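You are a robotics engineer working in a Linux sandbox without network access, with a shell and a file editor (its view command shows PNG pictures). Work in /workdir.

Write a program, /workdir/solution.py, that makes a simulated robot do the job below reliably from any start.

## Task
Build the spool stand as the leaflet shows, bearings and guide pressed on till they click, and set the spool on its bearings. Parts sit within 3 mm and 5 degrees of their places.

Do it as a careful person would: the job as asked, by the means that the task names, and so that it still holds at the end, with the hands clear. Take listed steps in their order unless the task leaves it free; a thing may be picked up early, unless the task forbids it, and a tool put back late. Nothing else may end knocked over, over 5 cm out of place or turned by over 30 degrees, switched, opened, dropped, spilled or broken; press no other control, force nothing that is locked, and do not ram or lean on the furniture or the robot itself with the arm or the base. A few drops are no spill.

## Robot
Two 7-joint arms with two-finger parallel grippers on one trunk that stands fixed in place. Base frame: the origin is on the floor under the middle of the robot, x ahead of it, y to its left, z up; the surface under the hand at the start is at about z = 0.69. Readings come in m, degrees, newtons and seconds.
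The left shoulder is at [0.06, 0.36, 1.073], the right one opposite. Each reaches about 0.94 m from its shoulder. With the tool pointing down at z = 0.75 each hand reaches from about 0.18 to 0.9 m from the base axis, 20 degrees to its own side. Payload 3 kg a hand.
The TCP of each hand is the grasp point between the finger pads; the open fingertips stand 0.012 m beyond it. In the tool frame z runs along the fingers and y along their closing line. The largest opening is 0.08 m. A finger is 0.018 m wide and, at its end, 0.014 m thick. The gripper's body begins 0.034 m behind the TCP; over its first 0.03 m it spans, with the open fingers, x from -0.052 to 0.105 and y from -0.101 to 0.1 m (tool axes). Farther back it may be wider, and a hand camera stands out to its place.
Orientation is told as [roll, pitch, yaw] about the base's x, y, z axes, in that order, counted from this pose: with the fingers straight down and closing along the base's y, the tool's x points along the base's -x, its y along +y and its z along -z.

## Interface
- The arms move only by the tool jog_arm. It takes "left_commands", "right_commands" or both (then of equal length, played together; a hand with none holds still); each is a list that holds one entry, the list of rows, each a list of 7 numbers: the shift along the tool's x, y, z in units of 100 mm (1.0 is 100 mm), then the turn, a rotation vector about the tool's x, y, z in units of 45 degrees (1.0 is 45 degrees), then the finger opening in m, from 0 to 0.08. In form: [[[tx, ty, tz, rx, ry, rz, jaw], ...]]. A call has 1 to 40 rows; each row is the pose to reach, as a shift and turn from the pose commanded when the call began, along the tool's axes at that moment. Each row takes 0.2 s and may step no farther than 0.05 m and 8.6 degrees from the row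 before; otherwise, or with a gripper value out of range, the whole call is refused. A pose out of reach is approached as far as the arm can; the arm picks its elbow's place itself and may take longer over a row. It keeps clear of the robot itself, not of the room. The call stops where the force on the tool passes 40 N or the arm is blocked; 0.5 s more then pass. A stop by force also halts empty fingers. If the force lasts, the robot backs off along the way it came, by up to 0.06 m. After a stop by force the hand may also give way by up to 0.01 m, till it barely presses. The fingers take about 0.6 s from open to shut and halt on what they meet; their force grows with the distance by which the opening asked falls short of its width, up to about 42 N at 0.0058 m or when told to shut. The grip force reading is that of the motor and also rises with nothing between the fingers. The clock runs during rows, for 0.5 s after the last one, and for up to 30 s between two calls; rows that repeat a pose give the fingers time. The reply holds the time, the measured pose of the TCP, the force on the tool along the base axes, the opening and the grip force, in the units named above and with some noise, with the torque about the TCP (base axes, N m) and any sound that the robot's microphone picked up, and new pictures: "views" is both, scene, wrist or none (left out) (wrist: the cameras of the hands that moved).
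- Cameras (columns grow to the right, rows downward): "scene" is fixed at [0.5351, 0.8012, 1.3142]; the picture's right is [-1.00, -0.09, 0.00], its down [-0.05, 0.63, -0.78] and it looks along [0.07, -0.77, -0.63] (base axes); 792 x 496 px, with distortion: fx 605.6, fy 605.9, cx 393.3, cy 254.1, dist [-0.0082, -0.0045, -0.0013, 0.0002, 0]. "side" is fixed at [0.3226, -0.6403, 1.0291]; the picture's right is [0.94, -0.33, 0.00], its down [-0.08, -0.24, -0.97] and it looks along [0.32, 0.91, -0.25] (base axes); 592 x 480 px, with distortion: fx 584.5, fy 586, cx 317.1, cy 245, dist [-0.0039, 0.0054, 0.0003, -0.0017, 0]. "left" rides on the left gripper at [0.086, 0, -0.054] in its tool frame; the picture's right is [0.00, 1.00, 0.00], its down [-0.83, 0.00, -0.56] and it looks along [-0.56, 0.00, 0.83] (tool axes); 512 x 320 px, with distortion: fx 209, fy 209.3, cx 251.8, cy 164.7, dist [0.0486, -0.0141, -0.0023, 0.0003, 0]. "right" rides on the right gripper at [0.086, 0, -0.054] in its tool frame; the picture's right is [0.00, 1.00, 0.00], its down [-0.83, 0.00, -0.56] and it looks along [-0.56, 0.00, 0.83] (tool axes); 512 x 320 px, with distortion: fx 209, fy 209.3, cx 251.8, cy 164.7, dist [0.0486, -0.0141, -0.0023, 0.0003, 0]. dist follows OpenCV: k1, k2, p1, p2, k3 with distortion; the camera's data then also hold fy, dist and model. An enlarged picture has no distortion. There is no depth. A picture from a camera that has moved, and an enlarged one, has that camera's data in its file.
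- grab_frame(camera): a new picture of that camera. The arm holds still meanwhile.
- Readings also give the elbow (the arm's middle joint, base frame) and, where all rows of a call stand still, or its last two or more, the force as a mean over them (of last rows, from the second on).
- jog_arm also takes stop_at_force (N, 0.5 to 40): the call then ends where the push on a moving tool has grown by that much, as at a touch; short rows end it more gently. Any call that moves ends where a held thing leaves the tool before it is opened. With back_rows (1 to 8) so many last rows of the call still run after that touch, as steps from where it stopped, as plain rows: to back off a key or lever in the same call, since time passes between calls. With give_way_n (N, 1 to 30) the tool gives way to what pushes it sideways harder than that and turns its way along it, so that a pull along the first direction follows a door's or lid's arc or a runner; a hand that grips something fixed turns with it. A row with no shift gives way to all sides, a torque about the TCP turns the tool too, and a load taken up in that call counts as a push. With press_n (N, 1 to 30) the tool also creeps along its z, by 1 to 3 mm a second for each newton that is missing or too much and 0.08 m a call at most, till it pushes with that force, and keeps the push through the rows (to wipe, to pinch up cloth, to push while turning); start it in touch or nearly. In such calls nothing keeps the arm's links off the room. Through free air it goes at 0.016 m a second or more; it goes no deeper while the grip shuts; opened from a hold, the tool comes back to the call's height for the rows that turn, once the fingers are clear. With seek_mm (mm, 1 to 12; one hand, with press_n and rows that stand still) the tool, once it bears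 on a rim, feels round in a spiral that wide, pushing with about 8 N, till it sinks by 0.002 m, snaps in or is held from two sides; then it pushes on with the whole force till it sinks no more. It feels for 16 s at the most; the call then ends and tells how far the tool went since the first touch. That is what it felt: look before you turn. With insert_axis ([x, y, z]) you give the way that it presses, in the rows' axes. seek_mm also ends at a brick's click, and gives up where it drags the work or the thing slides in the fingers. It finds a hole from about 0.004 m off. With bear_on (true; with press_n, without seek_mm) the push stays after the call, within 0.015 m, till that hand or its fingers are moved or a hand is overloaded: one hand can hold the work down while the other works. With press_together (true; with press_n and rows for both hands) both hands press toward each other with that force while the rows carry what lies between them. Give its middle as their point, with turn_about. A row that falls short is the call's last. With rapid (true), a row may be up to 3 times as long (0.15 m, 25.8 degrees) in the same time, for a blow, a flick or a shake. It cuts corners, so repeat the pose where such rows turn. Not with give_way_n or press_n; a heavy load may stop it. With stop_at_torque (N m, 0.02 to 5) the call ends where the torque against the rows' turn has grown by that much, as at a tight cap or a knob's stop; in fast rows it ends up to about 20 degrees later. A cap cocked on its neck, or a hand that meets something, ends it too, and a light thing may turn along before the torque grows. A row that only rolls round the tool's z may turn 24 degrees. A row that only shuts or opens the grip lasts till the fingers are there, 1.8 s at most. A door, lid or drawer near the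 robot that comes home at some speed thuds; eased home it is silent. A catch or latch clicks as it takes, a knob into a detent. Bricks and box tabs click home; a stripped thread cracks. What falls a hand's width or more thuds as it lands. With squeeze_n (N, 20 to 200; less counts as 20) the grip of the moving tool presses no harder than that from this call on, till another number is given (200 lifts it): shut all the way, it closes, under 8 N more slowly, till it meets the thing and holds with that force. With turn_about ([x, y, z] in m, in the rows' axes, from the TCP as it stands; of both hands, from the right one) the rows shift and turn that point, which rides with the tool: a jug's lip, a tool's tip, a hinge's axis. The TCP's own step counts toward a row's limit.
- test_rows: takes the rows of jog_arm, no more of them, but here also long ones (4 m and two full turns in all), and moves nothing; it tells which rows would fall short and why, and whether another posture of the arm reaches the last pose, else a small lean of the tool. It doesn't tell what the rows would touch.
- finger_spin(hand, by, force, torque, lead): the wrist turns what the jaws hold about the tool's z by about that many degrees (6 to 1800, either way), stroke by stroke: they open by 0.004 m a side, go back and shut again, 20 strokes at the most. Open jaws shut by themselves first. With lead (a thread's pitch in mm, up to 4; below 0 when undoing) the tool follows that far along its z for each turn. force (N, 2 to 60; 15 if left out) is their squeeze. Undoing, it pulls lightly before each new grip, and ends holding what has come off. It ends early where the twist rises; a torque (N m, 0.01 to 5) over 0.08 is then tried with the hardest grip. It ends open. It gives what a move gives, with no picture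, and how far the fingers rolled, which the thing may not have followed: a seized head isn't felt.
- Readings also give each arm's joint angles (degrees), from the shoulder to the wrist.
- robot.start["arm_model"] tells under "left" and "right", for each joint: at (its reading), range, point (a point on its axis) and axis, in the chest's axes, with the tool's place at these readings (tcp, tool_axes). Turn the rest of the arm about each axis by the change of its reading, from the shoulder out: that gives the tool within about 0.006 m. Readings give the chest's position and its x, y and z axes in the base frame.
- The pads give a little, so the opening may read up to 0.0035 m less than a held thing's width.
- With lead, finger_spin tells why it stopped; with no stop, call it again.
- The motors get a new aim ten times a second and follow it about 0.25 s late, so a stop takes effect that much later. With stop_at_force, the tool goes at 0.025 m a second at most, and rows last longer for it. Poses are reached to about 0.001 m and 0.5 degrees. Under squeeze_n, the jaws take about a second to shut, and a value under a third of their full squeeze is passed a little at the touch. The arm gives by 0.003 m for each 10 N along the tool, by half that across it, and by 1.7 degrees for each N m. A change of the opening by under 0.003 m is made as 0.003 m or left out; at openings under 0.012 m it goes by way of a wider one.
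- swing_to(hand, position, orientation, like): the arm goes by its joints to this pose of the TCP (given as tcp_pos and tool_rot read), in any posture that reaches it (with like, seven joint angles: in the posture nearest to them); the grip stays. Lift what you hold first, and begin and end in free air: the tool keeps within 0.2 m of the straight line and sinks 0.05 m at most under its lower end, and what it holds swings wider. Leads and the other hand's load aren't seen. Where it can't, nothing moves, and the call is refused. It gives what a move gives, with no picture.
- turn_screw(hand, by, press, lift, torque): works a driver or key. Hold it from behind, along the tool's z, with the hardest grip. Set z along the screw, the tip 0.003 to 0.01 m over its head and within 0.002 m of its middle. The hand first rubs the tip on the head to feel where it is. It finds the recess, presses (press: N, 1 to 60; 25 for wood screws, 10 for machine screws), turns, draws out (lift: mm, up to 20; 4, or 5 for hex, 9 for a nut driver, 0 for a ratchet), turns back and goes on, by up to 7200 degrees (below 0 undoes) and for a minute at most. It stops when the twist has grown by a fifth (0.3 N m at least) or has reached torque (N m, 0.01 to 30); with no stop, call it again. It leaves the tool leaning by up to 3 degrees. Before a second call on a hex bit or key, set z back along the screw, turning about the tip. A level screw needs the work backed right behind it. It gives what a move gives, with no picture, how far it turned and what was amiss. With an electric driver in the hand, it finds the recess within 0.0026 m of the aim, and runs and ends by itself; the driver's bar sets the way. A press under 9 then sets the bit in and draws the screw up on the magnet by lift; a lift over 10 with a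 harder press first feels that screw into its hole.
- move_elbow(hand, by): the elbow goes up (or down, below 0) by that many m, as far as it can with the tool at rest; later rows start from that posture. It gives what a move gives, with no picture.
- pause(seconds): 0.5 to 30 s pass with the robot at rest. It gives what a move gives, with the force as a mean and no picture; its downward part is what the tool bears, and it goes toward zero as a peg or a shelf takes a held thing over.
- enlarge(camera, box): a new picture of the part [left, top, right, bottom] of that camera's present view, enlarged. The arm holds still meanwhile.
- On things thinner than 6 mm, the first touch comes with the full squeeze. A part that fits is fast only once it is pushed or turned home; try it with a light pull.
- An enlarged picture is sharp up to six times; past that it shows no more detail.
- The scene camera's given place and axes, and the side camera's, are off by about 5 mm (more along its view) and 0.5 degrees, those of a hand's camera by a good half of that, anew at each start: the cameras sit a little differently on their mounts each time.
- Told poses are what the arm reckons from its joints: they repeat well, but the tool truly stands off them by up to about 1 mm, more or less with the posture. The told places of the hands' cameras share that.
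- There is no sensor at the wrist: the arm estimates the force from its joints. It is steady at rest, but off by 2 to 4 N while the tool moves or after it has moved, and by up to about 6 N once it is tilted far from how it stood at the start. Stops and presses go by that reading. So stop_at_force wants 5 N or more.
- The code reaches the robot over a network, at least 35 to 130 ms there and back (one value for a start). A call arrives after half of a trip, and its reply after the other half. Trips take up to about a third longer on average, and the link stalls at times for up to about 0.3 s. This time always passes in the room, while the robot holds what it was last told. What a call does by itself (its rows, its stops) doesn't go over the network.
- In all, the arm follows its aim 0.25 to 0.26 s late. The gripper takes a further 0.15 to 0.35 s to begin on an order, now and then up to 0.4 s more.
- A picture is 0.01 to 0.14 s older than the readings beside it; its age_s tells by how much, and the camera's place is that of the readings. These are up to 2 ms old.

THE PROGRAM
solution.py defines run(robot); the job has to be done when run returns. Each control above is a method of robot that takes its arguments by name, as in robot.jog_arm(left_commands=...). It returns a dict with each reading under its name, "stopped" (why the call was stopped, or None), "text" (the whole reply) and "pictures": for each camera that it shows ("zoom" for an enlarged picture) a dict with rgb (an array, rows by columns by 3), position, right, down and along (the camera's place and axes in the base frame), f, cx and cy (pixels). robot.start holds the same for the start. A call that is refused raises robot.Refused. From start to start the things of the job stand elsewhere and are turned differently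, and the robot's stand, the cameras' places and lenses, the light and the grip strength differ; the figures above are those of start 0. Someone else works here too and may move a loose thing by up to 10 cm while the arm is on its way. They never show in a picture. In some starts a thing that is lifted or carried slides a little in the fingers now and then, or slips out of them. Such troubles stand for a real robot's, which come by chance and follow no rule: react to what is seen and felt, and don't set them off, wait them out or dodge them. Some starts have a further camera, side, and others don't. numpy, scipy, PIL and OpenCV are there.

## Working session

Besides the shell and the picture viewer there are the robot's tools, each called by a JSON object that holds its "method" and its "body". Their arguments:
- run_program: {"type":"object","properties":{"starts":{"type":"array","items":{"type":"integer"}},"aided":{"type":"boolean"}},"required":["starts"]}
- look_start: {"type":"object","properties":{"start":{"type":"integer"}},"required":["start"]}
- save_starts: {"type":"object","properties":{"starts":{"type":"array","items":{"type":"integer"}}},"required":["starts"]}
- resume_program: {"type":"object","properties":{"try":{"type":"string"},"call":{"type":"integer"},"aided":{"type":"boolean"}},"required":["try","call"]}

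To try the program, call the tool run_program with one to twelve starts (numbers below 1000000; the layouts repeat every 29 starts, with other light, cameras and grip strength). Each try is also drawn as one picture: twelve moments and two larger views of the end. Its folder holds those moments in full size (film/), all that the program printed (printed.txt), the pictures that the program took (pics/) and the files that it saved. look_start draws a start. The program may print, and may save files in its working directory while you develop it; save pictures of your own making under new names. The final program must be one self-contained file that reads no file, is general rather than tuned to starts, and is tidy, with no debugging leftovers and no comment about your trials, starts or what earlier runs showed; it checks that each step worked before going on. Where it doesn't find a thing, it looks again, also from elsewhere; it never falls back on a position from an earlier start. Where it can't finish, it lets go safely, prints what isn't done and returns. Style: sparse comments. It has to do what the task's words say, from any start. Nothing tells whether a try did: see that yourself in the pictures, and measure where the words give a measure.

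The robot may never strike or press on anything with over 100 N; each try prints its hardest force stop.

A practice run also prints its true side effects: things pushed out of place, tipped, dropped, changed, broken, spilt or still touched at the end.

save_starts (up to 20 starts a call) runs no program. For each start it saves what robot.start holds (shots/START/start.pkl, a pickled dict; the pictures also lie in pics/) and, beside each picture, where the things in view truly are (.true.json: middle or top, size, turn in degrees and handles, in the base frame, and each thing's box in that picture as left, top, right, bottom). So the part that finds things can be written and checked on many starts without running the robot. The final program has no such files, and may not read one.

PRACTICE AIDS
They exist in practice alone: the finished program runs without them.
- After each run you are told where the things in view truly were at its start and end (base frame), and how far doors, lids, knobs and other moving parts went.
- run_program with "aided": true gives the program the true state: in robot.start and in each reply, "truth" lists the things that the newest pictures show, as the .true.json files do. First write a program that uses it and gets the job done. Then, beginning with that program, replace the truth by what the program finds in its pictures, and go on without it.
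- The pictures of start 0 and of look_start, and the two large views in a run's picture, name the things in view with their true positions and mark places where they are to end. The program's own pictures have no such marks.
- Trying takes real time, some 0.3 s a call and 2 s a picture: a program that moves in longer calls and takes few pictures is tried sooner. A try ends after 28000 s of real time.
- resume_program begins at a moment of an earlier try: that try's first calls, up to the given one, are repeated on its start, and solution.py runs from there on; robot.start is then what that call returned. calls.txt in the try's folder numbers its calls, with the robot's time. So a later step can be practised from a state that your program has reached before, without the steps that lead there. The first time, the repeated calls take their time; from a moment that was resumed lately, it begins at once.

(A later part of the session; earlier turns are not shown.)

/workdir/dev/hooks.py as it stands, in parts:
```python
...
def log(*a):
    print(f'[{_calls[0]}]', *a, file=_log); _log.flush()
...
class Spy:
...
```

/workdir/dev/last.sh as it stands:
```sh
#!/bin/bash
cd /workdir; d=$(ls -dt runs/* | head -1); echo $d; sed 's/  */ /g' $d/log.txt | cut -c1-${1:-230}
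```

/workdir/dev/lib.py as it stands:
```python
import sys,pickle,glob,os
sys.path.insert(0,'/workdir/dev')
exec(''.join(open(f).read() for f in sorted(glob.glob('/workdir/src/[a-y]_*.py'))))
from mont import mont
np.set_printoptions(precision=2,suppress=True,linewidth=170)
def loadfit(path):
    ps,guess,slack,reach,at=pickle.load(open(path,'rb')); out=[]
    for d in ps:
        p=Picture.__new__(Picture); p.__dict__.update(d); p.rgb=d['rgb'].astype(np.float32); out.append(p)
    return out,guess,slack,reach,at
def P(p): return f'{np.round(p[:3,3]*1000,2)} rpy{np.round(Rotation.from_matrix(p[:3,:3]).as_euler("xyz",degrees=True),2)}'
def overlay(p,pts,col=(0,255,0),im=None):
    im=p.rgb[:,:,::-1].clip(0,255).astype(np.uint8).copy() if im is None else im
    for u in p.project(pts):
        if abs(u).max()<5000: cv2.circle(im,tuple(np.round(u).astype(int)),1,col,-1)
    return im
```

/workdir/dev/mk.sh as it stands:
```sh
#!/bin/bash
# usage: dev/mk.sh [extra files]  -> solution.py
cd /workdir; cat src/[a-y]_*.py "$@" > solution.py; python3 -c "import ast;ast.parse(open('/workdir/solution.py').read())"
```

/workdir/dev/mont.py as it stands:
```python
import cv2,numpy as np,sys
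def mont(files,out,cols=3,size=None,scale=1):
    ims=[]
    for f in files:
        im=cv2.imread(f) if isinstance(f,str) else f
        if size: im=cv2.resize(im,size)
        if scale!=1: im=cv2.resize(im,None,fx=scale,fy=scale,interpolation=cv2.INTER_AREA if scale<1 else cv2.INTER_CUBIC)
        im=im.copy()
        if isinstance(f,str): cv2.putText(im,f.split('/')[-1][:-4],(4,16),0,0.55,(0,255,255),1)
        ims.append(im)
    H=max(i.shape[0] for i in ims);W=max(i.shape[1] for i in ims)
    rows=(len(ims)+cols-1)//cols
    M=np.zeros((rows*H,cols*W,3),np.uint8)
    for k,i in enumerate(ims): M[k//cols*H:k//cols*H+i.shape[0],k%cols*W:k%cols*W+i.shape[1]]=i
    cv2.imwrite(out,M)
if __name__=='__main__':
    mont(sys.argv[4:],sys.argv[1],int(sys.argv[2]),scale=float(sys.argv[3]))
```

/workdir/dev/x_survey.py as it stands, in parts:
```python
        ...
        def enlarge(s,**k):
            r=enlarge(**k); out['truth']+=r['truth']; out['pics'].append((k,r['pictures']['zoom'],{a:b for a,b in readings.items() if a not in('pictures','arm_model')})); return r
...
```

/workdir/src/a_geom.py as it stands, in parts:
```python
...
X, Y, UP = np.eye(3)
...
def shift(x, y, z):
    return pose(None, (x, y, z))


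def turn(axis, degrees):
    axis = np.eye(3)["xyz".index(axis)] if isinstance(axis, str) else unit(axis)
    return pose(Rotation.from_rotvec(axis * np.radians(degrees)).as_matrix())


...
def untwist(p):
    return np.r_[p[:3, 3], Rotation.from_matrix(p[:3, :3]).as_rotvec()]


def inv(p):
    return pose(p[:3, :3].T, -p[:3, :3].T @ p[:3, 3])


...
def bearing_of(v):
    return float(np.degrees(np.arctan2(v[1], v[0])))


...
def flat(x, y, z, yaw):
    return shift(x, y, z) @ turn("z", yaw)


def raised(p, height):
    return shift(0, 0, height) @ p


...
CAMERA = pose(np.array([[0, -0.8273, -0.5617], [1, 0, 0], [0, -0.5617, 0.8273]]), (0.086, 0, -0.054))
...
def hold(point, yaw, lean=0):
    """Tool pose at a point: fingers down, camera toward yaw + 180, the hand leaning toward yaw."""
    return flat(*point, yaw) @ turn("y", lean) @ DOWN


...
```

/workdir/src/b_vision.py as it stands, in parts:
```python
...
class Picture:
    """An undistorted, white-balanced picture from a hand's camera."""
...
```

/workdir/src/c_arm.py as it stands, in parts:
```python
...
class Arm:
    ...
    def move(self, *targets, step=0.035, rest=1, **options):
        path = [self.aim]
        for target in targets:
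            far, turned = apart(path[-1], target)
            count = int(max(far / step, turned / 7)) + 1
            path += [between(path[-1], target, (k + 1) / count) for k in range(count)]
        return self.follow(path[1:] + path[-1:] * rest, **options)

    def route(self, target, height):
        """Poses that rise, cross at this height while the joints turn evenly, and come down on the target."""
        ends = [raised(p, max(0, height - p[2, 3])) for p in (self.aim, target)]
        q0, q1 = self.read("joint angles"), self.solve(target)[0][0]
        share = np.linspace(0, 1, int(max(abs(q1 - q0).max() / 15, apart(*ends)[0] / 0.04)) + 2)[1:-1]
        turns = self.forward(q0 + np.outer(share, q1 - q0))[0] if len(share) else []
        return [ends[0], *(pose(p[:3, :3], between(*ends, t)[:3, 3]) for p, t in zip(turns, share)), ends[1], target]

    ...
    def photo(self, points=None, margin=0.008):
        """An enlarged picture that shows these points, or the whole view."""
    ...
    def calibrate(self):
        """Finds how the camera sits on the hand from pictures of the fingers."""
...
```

```bash
cd /workdir; grep -n -i -A12 'drag' runs/005_start0/solution.py | head -70; tail -n 25 runs/005_start0/printed.txt | cut -c1-200; tail -n 28 runs/007_start0/solution.py;  tail -n 25 runs/007_start0/printed.txt | cut -c1-200
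```

```text
69:    b.shot('drag1','scene',[200,150,450,380]); print([t for t in b.out['drag1']['reply']['truth'] if 'base' in t['name']])
70-    b.go(h,p+[0,0.07,0],Rof([0,0,15]),press_n=8,v=0.005);b.cmd[h]=b.pose(h); p=b.cmd[h][0]
71:    b.shot('drag2','scene',[200,150,450,380]); print([t for t in b.out['drag2']['reply']['truth'] if 'base' in t['name']])
72-    b.go(h,p+[0,0,0.15],b.cmd[h][1])
73-    b.save()
left go [0.6797 0.1989 0.7181] err [ -2.9 -40.   -0.1] [ -0.09  -0.11 -20.1 ] [-0.9, -0.5, 1.0] 0.0795 stopped in row 8 (left hand): the force on the tool passed its limit at 40 N (the readings are fr
time: 48.1
left_tcp_pos: [0.6768, 0.1589, 0.718]
left_tool_rot: [-0.1, -0.1, -5.1]
left_ft_force: [-0.9, -0.5, 1.0]
left_moment: [0.07, -0.09, -0.11]
left_gripper_width: 0.0795
left_gripper_force: 0.0
left_joint angles: [30.8, 51.0, -12.9, 99.1, 19.2, 31.9, 1.0]
left_elbow: [0.324, 0.224, 1.209]
right_tcp_pos: [0.4499, -0.2999, 1.0002]
right_tool_rot: [0.0, 0.0, -0.2]
right_ft_force: [0.1, -0.4, 0.9]
right_moment: [0.04, 0.23, -0.04]
right_gripper_width: 0.08
right_gripper_force: 0.0
right_joint angles: [10.0, -21.2, -1.2, 152.3, -0.5, 49.0, 9.3]
right_elbow: [0.024, -0.368, 1.3969]
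left joints allow a turn about the tool's z of: [250.0, -140.0]
chest position: [-0.0001, -0.0, 1.0728]
chest axes: [[1.0, 0.0, 0.0], [0.0, 1.0, 0.0], [0.0, 0.0, 1.0]]
stops so far: 1, the hardest at 40 N
stopped in row 8 (left hand): the force on the tool passed its limit at 40 N (the readings are from after the stop); the commanded pose is now the measured one
[{'name': 'stand base', 'centre': [0.697, 0.138, 0.698], 'size': [0.168, 0.086, 0.016], 'yaw': -110.0, 'tilt': 0, 'foot_top_z': [0.69, 0.706]}]
left go [0.6768 0.1589 0.868 ] err [-0.1 -0.9 -0.3] [ 0.2  -0.02 -0.1 ] [-0.2, -1.0, -0.5] 0.0795 None [34.1, 33.3, -17.3, 104.4, 13.5, 44.1, 4.6]
        c=np.array(P)+[0,0,height]-ahead*f
        return s.go(h,c-R@CAM,R,still=5)
    def save(s): pickle.dump(s.out,open('out.pkl','wb'))
def u(a): return np.array([np.cos(np.radians(a)),np.sin(np.radians(a)),0])
def run(robot):
    b=B(robot); h='left'
    def base():
        r=robot.enlarge(camera='scene',box=[150,100,600,480]); t=[t for t in r['truth'] if 'base' in t['name']][0]; print('BASE',t['centre'],t['yaw']); return np.array(t['centre']),t['yaw']
    def push(mid,face,o,d,dist,lean,flip=0):
        # mid: midpoint of the finger fronts, face: heading they face
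        f=u(face); R=Rot.from_rotvec(np.cross([0,0,1],f)*np.radians(lean)).as_matrix()@Rof([0,0,face+flip])
        front=0.009*(f*np.cos(np.radians(lean))+[0,0,-np.sin(np.radians(lean))])+R[:,2]*0.012
        p=np.r_[mid[:2],0.694]-f*0.012*np.tan(np.radians(lean))-front-u(d)*0.006
        b.go(h,[*p[:2],0.8],R,jaw=o); b.go(h,p,R,v=0.02)
        b.go(h,p+u(d)*(dist+0.006),R,v=0.01)
        p=p+u(d)*(dist+0.002); b.go(h,p,R,still=0); b.go(h,p+[0,0,0.1],R,still=0)
    b.go('right',[0.45,-0.4,1.0],Rof([0,0,0]))
    b.go(h,[0.6,0.15,0.9],Rof([0,0,50]))
    c,y=base()
    push(c+u(y)*0.084,y+180,0.05,90,0.06,0)
    c,y=base()
    ex,ey=u(y),u(y+90)
    A=c+ex*0.084+ey*(0.043-0.0566); Bp=c+ex*(0.084-0.0566)+ey*0.043
    b.go(h,[0.7,0.15,0.85],Rof([0,0,-50]))
    push((A+Bp)/2,y+225,0.08,85,0.07,25,-180)
    c,y=base()
    push(c+u(y+90)*0.043,y+270,0.08,y+270-20,0.05,25,-180)
    c,y=base()
right go [ 0.45 -0.4   1.  ] err [-0.6  0.2  0. ] [0. 0. 0.] [-0.8, -0.5, 1.6] 0.08 None [3.6, -22.0, -9.6, 152.7, -4.7, 49.1, -2.2]
left go [0.6  0.15 0.9 ] err [ 0.2 -0.4 -0.2] [ 0.14  0.01 -0.1 ] [-0.2, 0.0, 1.2] 0.08 None [11.4, 19.1, 10.1, 120.7, -5.3, 40.7, 74.9]
BASE [0.706, 0.13, 0.698] -111.0
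left go [0.6727 0.0372 0.8   ] err [ 0.  -0.6 -0.3] [ 0.04  0.09 -0.2 ] [0.1, 0.0, 0.3] 0.0499 None [23.3, 46.0, 5.3, 91.5, -5.6, 42.8, 99.9]
left go [0.6727 0.0372 0.706 ] err [ 0.2  0.3 -0.1] [ 0.   0.  -0.1] [0.3, -0.1, -0.1] 0.0499 None [24.3, 57.6, 4.0, 86.2, -5.7, 36.5, 99.9]
left go [0.6727 0.1032 0.706 ] err [ 0.2  0.1 -0.2] [ 0.   0.  -0.1] [-0.3, -0.1, 0.4] 0.0499 None [19.4, 53.5, 3.5, 94.5, -5.4, 32.1, 94.8]
left go [0.6727 0.0992 0.706 ] err [-0.3 -0.2  0.2] [ 0.09 -0.04 -0.1 ] [-1.1, 1.2, -0.9] 0.0499 None [19.8, 53.7, 3.5, 94.2, -5.3, 32.3, 95.2]
left go [0.6727 0.0992 0.806 ] err [-0.3  0.2 -0.1] [ 0.   0.  -0.2] [0.2, 0.3, 0.1] 0.0499 None [18.1, 41.2, 5.4, 99.4, -5.6, 39.6, 95.3]
BASE [0.715, 0.188, 0.698] -111.0
left go [0.7  0.15 0.85] err [0.  0.5 0.1] [0.01 0.14 0.  ] [-1.3, -0.8, 0.0] 0.0499 None [-6.1, 41.6, 27.8, 97.0, -24.8, 47.8, -17.3]
left go [0.7118 0.1168 0.8   ] err [ 0.4  0.2 -0.1] [0.18 0.08 0.1 ] [-1.0, 0.6, 0.0] 0.08 None [-18.4, 53.3, 38.4, 103.0, -24.8, 19.6, -39.6]
left go [0.7118 0.1168 0.7087] err [-0.6 -0.   0.2] [0.18 0.08 0.1 ] [-0.4, -1.7, -0.5] 0.08 None [-13.4, 64.0, 32.5, 96.7, -26.8, 14.0, -40.9]
left go [0.7184 0.1925 0.7087] err [-0.3 -0.   0.7] [0.18 0.08 0.2 ] [-1.9, -1.9, 3.3] 0.08 None [-22.8, 63.6, 34.8, 99.4, -27.0, 15.7, -47.9]
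left go [0.718  0.1885 0.7087] err [-0.5  0.3 -0.2] [0.27 0.12 0.2 ] [-1.9, -0.5, -0.6] 0.08 None [-22.3, 63.7, 34.6, 99.3, -27.0, 15.4, -47.5]
left go [0.718  0.1885 0.8087] err [-0.6 -0.  -0.6] [0.31 0.04 0.24] [-1.2, -0.3, -1.0] 0.08 None [-28.9, 52.7, 42.5, 106.0, -26.5, 21.9, -44.6]
BASE [0.721, 0.257, 0.698] -112.0
left go [0.7734 0.2336 0.8   ] err [-0.5  0.1 -0.1] [-0.24 -0.12 -0.08] [-0.8, 1.4, 1.2] 0.08 None [-6.1, 47.7, 15.3, 101.3, -18.5, 8.5, -2.4]
left go [0.7734 0.2336 0.7087] err [-0.6  0.5 -0.5] [-0.24 -0.12  0.02] [-1.4, -0.1, 1.0] 0.08 None [-2.9, 60.0, 11.5, 94.0, -19.0, 3.0, -2.4]
left go [0.7318 0.2711 0.7087] err [ 0.4 -0.2  0.8] [-0.24 -0.12  0.02] [-0.2, -1.0, 3.2] 0.08 None [-6.8, 55.1, 11.1, 105.4, -20.4, -3.2, -3.5]
left go [0.7347 0.2684 0.7087] err [-0.2  0.5 -0.5] [-0.21 -0.03  0.02] [-2.0, -0.7, 1.5] 0.08 None [-6.5, 55.5, 11.1, 104.6, -20.3, -2.8, -3.5]
left go [0.7347 0.2684 0.8087] err [-0.3  0.2 -0.6] [-0.24 -0.12 -0.08] [-1.3, 1.1, 0.2] 0.08 None [-11.4, 41.8, 16.8, 112.1, -19.3, 4.1, -4.1]
BASE [0.684, 0.288, 0.698] -112.0
```

```bash
cd /workdir; cat > dev/x_drag.py <<'EOF'

def run(robot):
    robot=Spy(robot); readings=dict(robot.start)
    L,R=Arm(robot,'left',readings),Arm(robot,'right',readings)
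    R.move(hold((0.45,-0.42,1.0),0))
    def base():
        r=robot.enlarge(camera='scene',box=[150,100,600,480]); t=[t for t in r['truth'] if 'base' in t['name']][0]; log('BASE',t['centre'],t['yaw']); return flat(*t['centre'][:2],0.706,t['yaw'])
    for depth,d,dy in((0.0008,(0,0.03,0),0),(0.002,(0,0.03,0),0),(0.004,(0,0.03,0),0),(0.002,(0,0,0),20),(0.002,(-0.02,0.02,0),0)):
        B=base(); L.jaw=0.07
        g=hold(B[:3,3]+UP*0.012,bearing_of(B[:3,0])+90)
        L.move(*L.route(raised(g,0.004),0.76),rest=2)
        L.move(raised(g,-0.008),step=0.001,stop_at_force=6)
        t=raised(L.aim,-depth); L.move(t,touching=True,rest=3)
        L.move(shift(*d)@t@turn('z',-dy),step=0.004,touching=True,rest=2)
        L.move(raised(L.aim,0.02))
    base()
EOF
dev/mk.sh dev/hooks.py dev/x_drag.py
```

```text
(no output)
```

{"method": "run_program", "body": {"starts": [0], "aided": true}}

```text
start 0: the program ran to its end; ended at 52 s after 32 calls; force stops 0; side effects: none; picture: runs/016_start0/film.png
truly, at the start (base frame, m): stand base middle [0.706, 0.13, 0.698], turned -111.0 degrees; side frame middle [0.541, 0.195, 0.699], turned -16.0 degrees; side frame middle [0.603, 0.361, 0.699], turned 157.0 degrees; sample spool middle [0.668, -0.139, 0.766], turned -11.0 degrees; ball bearing middle [0.527, 0.108, 0.705], turned -82.0 degrees; ball bearing middle [0.534, 0.056, 0.705], turned -82.0 degrees; ball bearing middle [0.541, 0.003, 0.705], turned -82.0 degrees; ball bearing middle [0.548, -0.049, 0.705], turned -82.0 degrees; filament guide middle [0.555, -0.102, 0.733], turned -82.0 degrees; spool cradle middle [0.668, -0.139, 0.698], turned -11.0 degrees; peg board middle [0.541, 0.003, 0.699], turned -82.0 degrees
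truly, at the end (base frame, m): stand base middle [0.705, 0.136, 0.698], turned -111.0 degrees; side frame middle [0.541, 0.195, 0.699], turned -16.0 degrees; side frame middle [0.603, 0.361, 0.699], turned 157.0 degrees; sample spool middle [0.668, -0.139, 0.766], turned -11.0 degrees; ball bearing middle [0.527, 0.108, 0.705], turned -82.0 degrees; ball bearing middle [0.534, 0.056, 0.705], turned -82.0 degrees; ball bearing middle [0.541, 0.003, 0.705], turned -82.0 degrees; ball bearing middle [0.548, -0.049, 0.705], turned -82.0 degrees; filament guide middle [0.555, -0.102, 0.733], turned -82.0 degrees; peg board middle [0.541, 0.003, 0.699], turned -82.0 degrees; leaflet middle [0.969, 0.079, 0.823], turned -97.0 degrees; spool cradle middle [0.668, -0.139, 0.698], turned -11.0 degrees; roller middle [0.765, -0.539, 0.749], turned -90.0 degrees; roller middle [0.771, -0.591, 0.749], turned -90.0 degrees
```

```bash
cd /workdir; dev/last.sh 200
```

```text
runs/016_start0
[1] jog r t=2.6 [ 449.1 -420.6 1000. ] [0. 0. 0.] F [0.6 0.1 0.2] w 0.08 
[2] BASE [0.706, 0.13, 0.698] -111.0
[3] jog l t=8.5 [705.6 130.7 721.5] [ 0. 0. -20.7] F [-1.1 0.9 -0.1] w 0.0699 
[4] jog l t=10.8 [706. 130.7 718.4] [ -0.1 0. -20.7] F [0.3 0.1 1. ] w 0.0699 {'stop_at_force': 6} stopped in row 9 (left hand): touch
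[5] jog l t=12.2 [706.1 130.6 718.3] [ -0.1 0. -20.7] F [0.1 0.4 3.4] w 0.0699 
[6] jog l t=14.8 [706.3 160.4 718.4] [ -0.1 0. -20.7] F [-1.3 -0.7 2.5] w 0.0702 
[7] jog l t=15.8 [706.1 160.3 736.9] [ 0. 0. -20.7] F [ 0.8 -0.5 0.4] w 0.0699 
[8] BASE [0.706, 0.13, 0.698] -111.0
[9] jog l t=17.7 [706.4 129.8 721.8] [ 0. 0.1 -21.2] F [-1.6 0. 1.1] w 0.0699 
[10] jog l t=20.3 [706.4 129.5 718.2] [ -0.1 0.2 -21.2] F [-1. -0.3 0.3] w 0.0699 {'stop_at_force': 6} stopped in row 9 (left hand): touch
[11] jog l t=21.6 [706.5 129.4 718.2] [ -0.1 0. -21.3] F [-2.5 0.4 3.9] w 0.0699 
[12] jog l t=24.2 [706. 159.4 718.4] [ -0.1 0. -21.3] F [-1.1 -2.3 6.1] w 0.0702 
[13] jog l t=25.2 [706. 159.8 736.3] [ 0. 0.1 -21.2] F [ 0.8 -0.6 0.2] w 0.0699 
[14] BASE [0.706, 0.133, 0.698] -110.0
[15] jog l t=27.2 [705.5 132.7 721.6] [ 0. -0.1 -20.2] F [-0.9 -0.6 -0.4] w 0.0699 
[16] jog l t=29.5 [705.7 132.8 718.3] [ -0.1 -0.1 -20.2] F [ 0. -0.4 0.1] w 0.0699 {'stop_at_force': 6} stopped in row 9 (left hand): touch
[17] jog l t=30.8 [705.8 132.6 718.2] [ -0.1 0. -20.2] F [-3.5 1.1 7.8] w 0.0699 
[18] jog l t=33.4 [706.7 162.2 718.4] [ -0.1 -0.2 -20.2] F [ 0.6 -2.5 8. ] w 0.0702 
[19] jog l t=34.4 [705.3 162.9 733.8] [ 0. -0.1 -20.2] F [-0.2 0.3 -0.2] w 0.0699 
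[20] BASE [0.706, 0.136, 0.698] -110.0
[21] jog l t=36.3 [705.7 135.9 722.1] [ 0.4 -0.2 -20.1] F [-1. 0.1 0.1] w 0.0699 
[22] jog l t=38.5 [706. 135.8 718.4] [ 0.1 -0.1 -20.2] F [-0.7 0.7 -0.2] w 0.0699 {'stop_at_force': 6} stopped in row 8 (left hand): touch
[23] jog l t=39.9 [706. 135.8 718.3] [ 0.1 0. -20. ] F [-2.3 1.1 4.5] w 0.0702 
[24] jog l t=41.5 [705.6 135.8 718.2] [0. 0.1 0. ] F [-3.7 1.8 5.3] w 0.0699 
[25] jog l t=42.5 [705.9 136.2 736.3] [ 0.2 -0.2 0.1] F [-0.5 0.9 0.4] w 0.0699 
[26] BASE [0.706, 0.136, 0.698] -110.0
[27] jog l t=45.0 [706. 136.5 721.7] [ 0.2 0. -19.6] F [-0.1 0.7 1.3] w 0.0699 
[28] jog l t=47.3 [705.9 136.8 718.2] [ -0.1 0. -19.7] F [-0.2 -0.9 0.9] w 0.0699 {'stop_at_force': 6} stopped in row 8 (left hand): touch
[29] jog l t=48.6 [706. 136.6 718.2] [ -0.1 0. -19.8] F [-1.3 -0.2 4.4] w 0.0699 
[30] jog l t=51.2 [686.8 156.4 718.3] [ -0.1 -0.2 -19.7] F [ 3. -1.7 6. ] w 0.0699 
[31] jog l t=52.2 [685.6 156.5 735.8] [ 0. 0. -19.7] F [-1. 0.2 0.2] w 0.0699 
[32] BASE [0.705, 0.136, 0.698] -111.0
```

```bash
cd /workdir; cat > dev/x_survey.py <<'EOF'

def run(robot):
    robot=Spy(robot); readings=dict(robot.start); T=list(robot.start['truth']); out=[]
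    L,R=Arm(robot,'left',readings),Arm(robot,'right',readings)
    for a,y in((L,0.24),(R,-0.12)):
        a.move(hold((0.56,y,1.04),0,15),rest=2)
        try: a.calibrate()
        except Trouble as e: print(e)
        d=a.mount; log('mount',(d[:3,3]-CAMERA[:3,3])*1000,np.degrees(untwist(inv(CAMERA)@d)[3:]))
    for a,y in((L,0.24),(R,-0.12)):
        a.move(hold((0.52,y,1.06),0),rest=2)
        p=a.photo(); T+=robot.truth; out.append(dict(vars(p),rgb=p.rgb.astype(np.uint8)))
    pickle.dump((out,T,dict(readings,pictures=None)),open('survey.pkl','wb'))
EOF
dev/mk.sh dev/hooks.py dev/x_survey.py
```

```text
(no output)
```

{"method": "run_program", "body": {"starts": [29,30,31,32,33,34,35,36,37,38,39,40], "aided": true}}

```text
start 29: the program ran to its end; ended at 16 s after 14 calls; force stops 0; side effects: none; picture: runs/017_start29/film.png
truly, at the start (base frame, m): stand base middle [0.706, 0.13, 0.698], turned -111.0 degrees; side frame middle [0.541, 0.195, 0.699], turned -16.0 degrees; side frame middle [0.603, 0.361, 0.699], turned 157.0 degrees; sample spool middle [0.668, -0.139, 0.766], turned -11.0 degrees; ball bearing middle [0.527, 0.108, 0.705], turned -82.0 degrees; ball bearing middle [0.534, 0.056, 0.705], turned -82.0 degrees; ball bearing middle [0.541, 0.003, 0.705], turned -82.0 degrees; ball bearing middle [0.548, -0.049, 0.705], turned -82.0 degrees; filament guide middle [0.555, -0.102, 0.733], turned -82.0 degrees; spool cradle middle [0.668, -0.139, 0.698], turned -11.0 degrees; peg board middle [0.541, 0.003, 0.699], turned -82.0 degrees
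truly, at the end (base frame, m): stand base middle [0.706, 0.13, 0.698], turned -111.0 degrees; side frame middle [0.541, 0.195, 0.699], turned -16.0 degrees; side frame middle [0.603, 0.361, 0.699], turned 157.0 degrees; sample spool middle [0.668, -0.139, 0.766], turned -11.0 degrees; ball bearing middle [0.527, 0.108, 0.705], turned -82.0 degrees; ball bearing middle [0.534, 0.056, 0.705], turned -82.0 degrees; ball bearing middle [0.541, 0.003, 0.705], turned -82.0 degrees; ball bearing middle [0.548, -0.049, 0.705], turned -82.0 degrees; filament guide middle [0.555, -0.102, 0.733], turned -82.0 degrees; peg board middle [0.541, 0.003, 0.699], turned -82.0 degrees; spool cradle middle [0.668, -0.139, 0.698], turned -11.0 degrees

start 30: the program ran to its end; ended at 15 s after 14 calls; force stops 0; side effects: none; picture: runs/017_start30/film.png
truly, at the start (base frame, m): stand base middle [0.752, 0.034, 0.698], turned 53.0 degrees; side frame middle [0.581, 0.32, 0.699], turned 69.0 degrees; side frame middle [0.739, 0.278, 0.699], turned 94.0 degrees; sample spool middle [0.763, -0.164, 0.766], turned -19.0 degrees; ball bearing middle [0.555, 0.164, 0.705], turned -86.0 degrees; ball bearing middle [0.558, 0.111, 0.705], turned -86.0 degrees; ball bearing middle [0.561, 0.058, 0.705], turned -86.0 degrees; ball bearing middle [0.565, 0.005, 0.705], turned -86.0 degrees; filament guide middle [0.568, -0.048, 0.733], turned -86.0 degrees; spool cradle middle [0.763, -0.164, 0.698], turned -19.0 degrees; peg board middle [0.561, 0.058, 0.699], turned -86.0 degrees
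truly, at the end (base frame, m): stand base middle [0.752, 0.034, 0.698], turned 53.0 degrees; side frame middle [0.581, 0.32, 0.699], turned 69.0 degrees; side frame middle [0.739, 0.278, 0.699], turned 94.0 degrees; sample spool middle [0.763, -0.164, 0.766], turned -19.0 degrees; ball bearing middle [0.555, 0.164, 0.705], turned -86.0 degrees; ball bearing middle [0.558, 0.111, 0.705], turned -86.0 degrees; ball bearing middle [0.561, 0.058, 0.705], turned -86.0 degrees; ball bearing middle [0.565, 0.005, 0.705], turned -86.0 degrees; filament guide middle [0.568, -0.048, 0.733], turned -86.0 degrees; peg board middle [0.561, 0.058, 0.699], turned -86.0 degrees; spool cradle middle [0.763, -0.164, 0.698], turned -19.0 degrees

start 31: the program ran to its end; ended at 16 s after 14 calls; force stops 0; side effects: none; picture: runs/017_start31/film.png
truly, at the start (base frame, m): stand base middle [0.767, -0.093, 0.698], turned 90.0 degrees; side frame middle [0.576, 0.258, 0.699], turned -101.0 degrees; side frame middle [0.79, 0.088, 0.699], turned 58.0 degrees; sample spool middle [0.756, -0.287, 0.766], turned 10.0 degrees; ball bearing middle [0.575, -0.001, 0.705], turned -97.0 degrees; ball bearing middle [0.568, -0.053, 0.705], turned -97.0 degrees; ball bearing middle [0.561, -0.106, 0.705], turned -97.0 degrees; ball bearing middle [0.555, -0.158, 0.705], turned -97.0 degrees; filament guide middle [0.548, -0.211, 0.733], turned -97.0 degrees; spool cradle middle [0.756, -0.287, 0.698], turned 10.0 degrees; peg board middle [0.561, -0.106, 0.699], turned -97.0 degrees; leaflet middle [0.986, -0.047, 0.823], turned -82.0 degrees
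truly, at the end (base frame, m): stand base middle [0.767, -0.093, 0.698], turned 90.0 degrees; side frame middle [0.576, 0.258, 0.699], turned -101.0 degrees; side frame middle [0.79, 0.088, 0.699], turned 58.0 degrees; sample spool middle [0.756, -0.287, 0.766], turned 10.0 degrees; ball bearing middle [0.575, -0.001, 0.705], turned -97.0 degrees; ball bearing middle [0.568, -0.053, 0.705], turned -97.0 degrees; ball bearing middle [0.561, -0.106, 0.705], turned -97.0 degrees; ball bearing middle [0.555, -0.158, 0.705], turned -97.0 degrees; filament guide middle [0.548, -0.211, 0.733], turned -97.0 degrees; peg board middle [0.561, -0.106, 0.699], turned -97.0 degrees

start 32: the program ran to its end; ended at 16 s after 14 calls; force stops 0; side effects: none; picture: runs/017_start32/film.png
truly, at the start (base frame, m): stand base middle [0.764, -0.048, 0.698], turned 90.0 degrees; side frame middle [0.575, 0.225, 0.699], turned 25.0 degrees; side frame middle [0.801, 0.201, 0.699], turned 97.0 degrees; sample spool middle [0.749, -0.245, 0.766], turned -7.0 degrees; ball bearing middle [0.575, -0.031, 0.705], turned -83.0 degrees; ball bearing middle [0.581, -0.084, 0.705], turned -83.0 degrees; ball bearing middle [0.588, -0.137, 0.705], turned -83.0 degrees; ball bearing middle [0.594, -0.189, 0.705], turned -83.0 degrees; filament guide middle [0.6, -0.242, 0.733], turned -83.0 degrees; peg board middle [0.588, -0.137, 0.699], turned -83.0 degrees; spool cradle middle [0.749, -0.245, 0.698], turned -7.0 degrees
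truly, at the end (base frame, m): stand base middle [0.764, -0.048, 0.698], turned 90.0 degrees; side frame middle [0.575, 0.225, 0.699], turned 25.0 degrees; side frame middle [0.801, 0.201, 0.699], turned 97.0 degrees; sample spool middle [0.749, -0.245, 0.766], turned -7.0 degrees; ball bearing middle [0.575, -0.031, 0.705], turned -83.0 degrees; ball bearing middle [0.581, -0.084, 0.705], turned -83.0 degrees; ball bearing middle [0.588, -0.137, 0.705], turned -83.0 degrees; ball bearing middle [0.594, -0.189, 0.705], turned -83.0 degrees; filament guide middle [0.6, -0.242, 0.733], turned -83.0 degrees; peg board middle [0.588, -0.137, 0.699], turned -83.0 degrees; spool cradle middle [0.749, -0.245, 0.698], turned -7.0 degrees

start 33: the program ran to its end; ended at 16 s after 14 calls; force stops 0; side effects: none; picture: runs/017_start33/film.png
truly, at the start (base frame, m): stand base middle [0.772, 0.064, 0.698], turned 122.0 degrees; side frame middle [0.609, 0.29, 0.699], turned -84.0 degrees; side frame middle [0.819, 0.317, 0.699], turned -95.0 degrees; sample spool middle [0.746, -0.135, 0.766], turned -8.0 degrees; ball bearing middle [0.595, 0.149, 0.705], turned -86.0 degrees; ball bearing middle [0.599, 0.096, 0.705], turned -86.0 degrees; ball bearing middle [0.603, 0.043, 0.705], turned -86.0 degrees; ball bearing middle [0.607, -0.009, 0.705], turned -86.0 degrees; filament guide middle [0.61, -0.062, 0.733], turned -86.0 degrees; spool cradle middle [0.746, -0.135, 0.698], turned -8.0 degrees; peg board middle [0.603, 0.043, 0.699], turned -86.0 degrees
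truly, at the end (base frame, m): stand base middle [0.772, 0.064, 0.698], turned 122.0 degrees; side frame middle [0.609, 0.29, 0.699], turned -84.0 degrees; side frame middle [0.819, 0.317, 0.699], turned -95.0 degrees; sample spool middle [0.746, -0.135, 0.766], turned -8.0 degrees; ball bearing middle [0.595, 0.149, 0.705], turned -86.0 degrees; ball bearing middle [0.599, 0.096, 0.705], turned -86.0 degrees; ball bearing middle [0.603, 0.043, 0.705], turned -86.0 degrees; ball bearing middle [0.607, -0.009, 0.705], turned -86.0 degrees; filament guide middle [0.61, -0.062, 0.733], turned -86.0 degrees; peg board middle [0.603, 0.043, 0.699], turned -86.0 degrees; spool cradle middle [0.746, -0.135, 0.698], turned -8.0 degrees

start 34: the program ran to its end; ended at 17 s after 14 calls; force stops 0; side effects: none; picture: runs/017_start34/film.png
truly, at the start (base frame, m): stand base middle [0.816, 0.171, 0.698], turned 132.0 degrees; side frame middle [0.583, 0.298, 0.699], turned 66.0 degrees; side frame middle [0.717, 0.348, 0.699], turned 8.0 degrees; sample spool middle [0.768, -0.08, 0.766], turned 1.0 degrees; ball bearing middle [0.608, 0.132, 0.705], turned -83.0 degrees; ball bearing middle [0.615, 0.08, 0.705], turned -83.0 degrees; ball bearing middle [0.622, 0.027, 0.705], turned -83.0 degrees; ball bearing middle [0.629, -0.025, 0.705], turned -83.0 degrees; filament guide middle [0.636, -0.078, 0.733], turned -83.0 degrees; peg board middle [0.622, 0.027, 0.699], turned -83.0 degrees; spool cradle middle [0.768, -0.08, 0.698], turned 1.0 degrees
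truly, at the end (base frame, m): stand base middle [0.816, 0.171, 0.698], turned 132.0 degrees; side frame middle [0.583, 0.298, 0.699], turned 66.0 degrees; side frame middle [0.717, 0.348, 0.699], turned 8.0 degrees; sample spool middle [0.768, -0.08, 0.766], turned 1.0 degrees; ball bearing middle [0.608, 0.132, 0.705], turned -83.0 degrees; ball bearing middle [0.615, 0.08, 0.705], turned -83.0 degrees; ball bearing middle [0.622, 0.027, 0.705], turned -83.0 degrees; ball bearing middle [0.629, -0.025, 0.705], turned -83.0 degrees; filament guide middle [0.636, -0.078, 0.733], turned -83.0 degrees; peg board middle [0.622, 0.027, 0.699], turned -83.0 degrees; spool cradle middle [0.768, -0.08, 0.698], turned 1.0 degrees

start 35: the program ran to its end; ended at 15 s after 14 calls; force stops 0; side effects: none; picture: runs/017_start35/film.png
truly, at the start (base frame, m): stand base middle [0.711, 0.027, 0.698], turned -171.0 degrees; side frame middle [0.507, 0.163, 0.699], turned -105.0 degrees; side frame middle [0.662, 0.179, 0.699], turned 18.0 degrees; sample spool middle [0.697, -0.184, 0.766], turned -27.0 degrees; ball bearing middle [0.556, 0.021, 0.705], turned -89.0 degrees; ball bearing middle [0.557, -0.032, 0.705], turned -89.0 degrees; ball bearing middle [0.558, -0.085, 0.705], turned -89.0 degrees; ball bearing middle [0.559, -0.138, 0.705], turned -89.0 degrees; filament guide middle [0.56, -0.191, 0.733], turned -89.0 degrees; peg board middle [0.558, -0.085, 0.699], turned -89.0 degrees; spool cradle middle [0.697, -0.184, 0.698], turned -27.0 degrees
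truly, at the end (base frame, m): stand base middle [0.711, 0.027, 0.698], turned -171.0 degrees; side frame middle [0.507, 0.163, 0.699], turned -105.0 degrees; side frame middle [0.662, 0.179, 0.699], turned 18.0 degrees; sample spool middle [0.697, -0.184, 0.766], turned -27.0 degrees; ball bearing middle [0.556, 0.021, 0.705], turned -89.0 degrees; ball bearing middle [0.557, -0.032, 0.705], turned -89.0 degrees; ball bearing middle [0.558, -0.085, 0.705], turned -89.0 degrees; ball bearing middle [0.559, -0.138, 0.705], turned -89.0 degrees; filament guide middle [0.56, -0.191, 0.733], turned -89.0 degrees; peg board middle [0.558, -0.085, 0.699], turned -89.0 degrees; spool cradle middle [0.697, -0.184, 0.698], turned -27.0 degrees

start 36: the program ran to its end; ended at 16 s after 14 calls; force stops 0; side effects: none; picture: runs/017_start36/film.png
truly, at the start (base frame, m): stand base middle [0.772, -0.007, 0.698], turned -68.0 degrees; side frame middle [0.639, 0.234, 0.699], turned -76.0 degrees; side frame middle [0.777, 0.171, 0.699], turned -70.0 degrees; sample spool middle [0.733, -0.226, 0.766], turned -10.0 degrees; ball bearing middle [0.604, 0.066, 0.705], turned -96.0 degrees; ball bearing middle [0.599, 0.013, 0.705], turned -96.0 degrees; ball bearing middle [0.594, -0.04, 0.705], turned -96.0 degrees; ball bearing middle [0.588, -0.092, 0.705], turned -96.0 degrees; filament guide middle [0.583, -0.145, 0.733], turned -96.0 degrees; spool cradle middle [0.733, -0.226, 0.698], turned -10.0 degrees; peg board middle [0.594, -0.04, 0.699], turned -96.0 degrees
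truly, at the end (base frame, m): stand base middle [0.772, -0.007, 0.698], turned -68.0 degrees; side frame middle [0.639, 0.234, 0.699], turned -76.0 degrees; side frame middle [0.777, 0.171, 0.699], turned -70.0 degrees; sample spool middle [0.733, -0.226, 0.766], turned -10.0 degrees; ball bearing middle [0.604, 0.066, 0.705], turned -96.0 degrees; ball bearing middle [0.599, 0.013, 0.705], turned -96.0 degrees; ball bearing middle [0.594, -0.04, 0.705], turned -96.0 degrees; ball bearing middle [0.588, -0.092, 0.705], turned -96.0 degrees; filament guide middle [0.583, -0.145, 0.733], turned -96.0 degrees; peg board middle [0.594, -0.04, 0.699], turned -96.0 degrees; spool cradle middle [0.733, -0.226, 0.698], turned -10.0 degrees

start 37: the program ran to its end; ended at 15 s after 14 calls; force stops 0; side effects: none; picture: runs/017_start37/film.png
truly, at the start (base frame, m): stand base middle [0.796, 0.066, 0.698], turned 139.0 degrees; side frame middle [0.627, 0.285, 0.699], turned 101.0 degrees; side frame middle [0.766, 0.285, 0.699], turned 90.0 degrees; sample spool middle [0.807, -0.09, 0.766], turned -22.0 degrees; ball bearing middle [0.663, 0.053, 0.705], turned -102.0 degrees; ball bearing middle [0.652, 0.001, 0.705], turned -102.0 degrees; ball bearing middle [0.641, -0.051, 0.705], turned -102.0 degrees; ball bearing middle [0.63, -0.103, 0.705], turned -102.0 degrees; filament guide middle [0.619, -0.155, 0.733], turned -102.0 degrees; peg board middle [0.641, -0.051, 0.699], turned -102.0 degrees; spool cradle middle [0.807, -0.09, 0.698], turned -22.0 degrees
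truly, at the end (base frame, m): stand base middle [0.796, 0.066, 0.698], turned 139.0 degrees; side frame middle [0.627, 0.285, 0.699], turned 101.0 degrees; side frame middle [0.766, 0.285, 0.699], turned 90.0 degrees; sample spool middle [0.807, -0.09, 0.766], turned -22.0 degrees; ball bearing middle [0.663, 0.053, 0.705], turned -102.0 degrees; ball bearing middle [0.652, 0.001, 0.705], turned -102.0 degrees; ball bearing middle [0.641, -0.051, 0.705], turned -102.0 degrees; ball bearing middle [0.63, -0.103, 0.705], turned -102.0 degrees; filament guide middle [0.619, -0.155, 0.733], turned -102.0 degrees; peg board middle [0.641, -0.051, 0.699], turned -102.0 degrees

start 38: the program ran to its end; ended at 15 s after 14 calls; force stops 0; side effects: none; picture: runs/017_start38/film.png
truly, at the start (base frame, m): stand base middle [0.689, 0.125, 0.698], turned -11.0 degrees; side frame middle [0.554, 0.362, 0.699], turned -120.0 degrees; side frame middle [0.707, 0.27, 0.699], turned 38.0 degrees; sample spool middle [0.657, -0.064, 0.766], turned 4.0 degrees; ball bearing middle [0.53, 0.187, 0.705], turned -85.0 degrees; ball bearing middle [0.535, 0.135, 0.705], turned -85.0 degrees; ball bearing middle [0.539, 0.082, 0.705], turned -85.0 degrees; ball bearing middle [0.543, 0.029, 0.705], turned -85.0 degrees; filament guide middle [0.547, -0.024, 0.733], turned -85.0 degrees; spool cradle middle [0.657, -0.064, 0.698], turned 4.0 degrees; peg board middle [0.539, 0.082, 0.699], turned -85.0 degrees
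truly, at the end (base frame, m): stand base middle [0.689, 0.125, 0.698], turned -11.0 degrees; side frame middle [0.554, 0.362, 0.699], turned -120.0 degrees; side frame middle [0.707, 0.27, 0.699], turned 38.0 degrees; sample spool middle [0.657, -0.064, 0.766], turned 4.0 degrees; ball bearing middle [0.53, 0.187, 0.705], turned -85.0 degrees; ball bearing middle [0.535, 0.135, 0.705], turned -85.0 degrees; ball bearing middle [0.539, 0.082, 0.705], turned -85.0 degrees; ball bearing middle [0.543, 0.029, 0.705], turned -85.0 degrees; filament guide middle [0.547, -0.024, 0.733], turned -85.0 degrees; spool cradle middle [0.657, -0.064, 0.698], turned 4.0 degrees; peg board middle [0.539, 0.082, 0.699], turned -85.0 degrees

start 39: the program ran to its end; ended at 15 s after 14 calls; force stops 0; side effects: none; picture: runs/017_start39/film.png
truly, at the start (base frame, m): stand base middle [0.736, 0.056, 0.698], turned 10.0 degrees; side frame middle [0.591, 0.372, 0.699], turned 46.0 degrees; side frame middle [0.672, 0.22, 0.699], turned 155.0 degrees; sample spool middle [0.779, -0.057, 0.766], turned -8.0 degrees; ball bearing middle [0.581, 0.096, 0.705], turned -90.0 degrees; ball bearing middle [0.581, 0.043, 0.705], turned -90.0 degrees; ball bearing middle [0.58, -0.01, 0.705], turned -90.0 degrees; ball bearing middle [0.58, -0.063, 0.705], turned -90.0 degrees; filament guide middle [0.58, -0.116, 0.733], turned -90.0 degrees; spool cradle middle [0.779, -0.057, 0.698], turned -8.0 degrees; peg board middle [0.58, -0.01, 0.699], turned -90.0 degrees; roller middle [0.815, -0.539, 0.749], turned -90.0 degrees
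truly, at the end (base frame, m): stand base middle [0.736, 0.056, 0.698], turned 10.0 degrees; side frame middle [0.591, 0.372, 0.699], turned 46.0 degrees; side frame middle [0.672, 0.22, 0.699], turned 155.0 degrees; sample spool middle [0.779, -0.057, 0.766], turned -8.0 degrees; ball bearing middle [0.581, 0.096, 0.705], turned -90.0 degrees; ball bearing middle [0.581, 0.043, 0.705], turned -90.0 degrees; ball bearing middle [0.58, -0.01, 0.705], turned -90.0 degrees; ball bearing middle [0.58, -0.063, 0.705], turned -90.0 degrees; filament guide middle [0.58, -0.116, 0.733], turned -90.0 degrees; peg board middle [0.58, -0.01, 0.699], turned -90.0 degrees

start 40: the program ran to its end; ended at 16 s after 14 calls; force stops 0; side effects: none; picture: runs/017_start40/film.png
truly, at the start (base frame, m): stand base middle [0.755, 0.095, 0.698], turned -87.0 degrees; side frame middle [0.637, 0.295, 0.699], turned -91.0 degrees; side frame middle [0.745, 0.309, 0.699], turned -86.0 degrees; sample spool middle [0.769, -0.118, 0.766], turned -2.0 degrees; ball bearing middle [0.62, 0.157, 0.705], turned -82.0 degrees; ball bearing middle [0.627, 0.104, 0.705], turned -82.0 degrees; ball bearing middle [0.635, 0.052, 0.705], turned -82.0 degrees; ball bearing middle [0.642, -0.001, 0.705], turned -82.0 degrees; filament guide middle [0.65, -0.053, 0.733], turned -82.0 degrees; spool cradle middle [0.769, -0.118, 0.698], turned -2.0 degrees; peg board middle [0.635, 0.052, 0.699], turned -82.0 degrees
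truly, at the end (base frame, m): stand base middle [0.755, 0.095, 0.698], turned -87.0 degrees; side frame middle [0.637, 0.295, 0.699], turned -91.0 degrees; side frame middle [0.745, 0.309, 0.699], turned -86.0 degrees; sample spool middle [0.769, -0.118, 0.766], turned -2.0 degrees; ball bearing middle [0.62, 0.157, 0.705], turned -82.0 degrees; ball bearing middle [0.627, 0.104, 0.705], turned -82.0 degrees; ball bearing middle [0.635, 0.052, 0.705], turned -82.0 degrees; ball bearing middle [0.642, -0.001, 0.705], turned -82.0 degrees; filament guide middle [0.65, -0.053, 0.733], turned -82.0 degrees; peg board middle [0.635, 0.052, 0.699], turned -82.0 degrees; spool cradle middle [0.769, -0.118, 0.698], turned -2.0 degrees
```

```bash
cd /workdir; cat runs/017*/printed.txt; grep -h mount runs/017*/log.txt | head -24 | cut -c1-80 | paste - - ; cat >> dev/lib.py <<'EOF'
def loadsurvey(path):
    ps,T,rd=pickle.load(open(path,'rb')); out=[]
    for d in ps:
        p=Picture.__new__(Picture); p.__dict__.update(d); p.rgb=d['rgb'].astype(np.float32); out.append(p)
    return out,list({(t['name'],tuple(t['centre'])):t for t in T}.values()),rd
EOF
cd dev; python3 - <<'EOF'
from lib import *
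ims=[]
for n in (29,31,34,35,38,40):
    ps,T,rd=loadsurvey(f'/workdir/runs/017_start{n}/survey.pkl')
    ims+= [p.rgb[:,:,::-1].astype(np.uint8) for p in ps]
mont(ims,'/workdir/pics/a.png',4)
EOF
```

```text
[5] mount [-0.49 -1.08  0.58] [-0.11 -0.08  0.16]	[10] mount [-1.27  0.27  3.74] [ 0.04 -0.22  0.02]
[5] mount [ 0.07 -0.79  0.49] [-0.06 -0.07 -0.63]	[10] mount [ 0.42  0.08 -0.18] [-0.07 -0.08 -0.01]
[5] mount [-0.2  -3.51  1.75] [ 0.1   0.1  -0.06]	[10] mount [-0.46 -2.73  1.17] [-0.01  0.05 -0.05]
[5] mount [ 0.26 -0.37  0.44] [-0.11  0.01  0.05]	[10] mount [ 2.12 -0.75 -2.24] [-0.18  0.06 -0.06]
[5] mount [ 5.82 -1.48 -3.41] [-0.04  0.34  0.06]	[10] mount [ 1.32  3.13 -1.56] [-0.1  -0.03  0.05]
[5] mount [-2.69 -1.04  0.62] [-0.13 -0.09 -0.51]	[10] mount [-1.92 -1.74 -0.01] [-0.14 -0.13 -0.11]
[5] mount [ 1.79  0.29 -0.62] [-0.01 -0.02 -0.2 ]	[10] mount [-0.59 -0.17 -1.78] [-0.13  0.17  0.27]
[5] mount [ 1.56 -3.15 -0.1 ] [-0.01  0.11 -0.03]	[10] mount [-2.59 -0.57  2.56] [ 0.02  0.01 -0.05]
[5] mount [1.5  1.37 0.04] [0.01 0.06 0.11]	[10] mount [ 1.82 -2.59 -2.32] [-0.08  0.2   0.33]
[5] mount [ 1.76  0.54 -4.23] [-0.13  0.02 -0.22]	[10] mount [-1.36  2.47  3.15] [ 0.1  -0.02  0.37]
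[5] mount [ 4.77 -3.69 -4.02] [-0.16 -0.01 -0.13]	[10] mount [ 4.84  0.08 -1.94] [-0.1  -0.06 -0.17]
[5] mount [ 1.   -2.05 -4.31] [-0.25 -0.14 -0.25]	[10] mount [ 0.09 -0.78  2.12] [-0.05  0.13  0.08]
```

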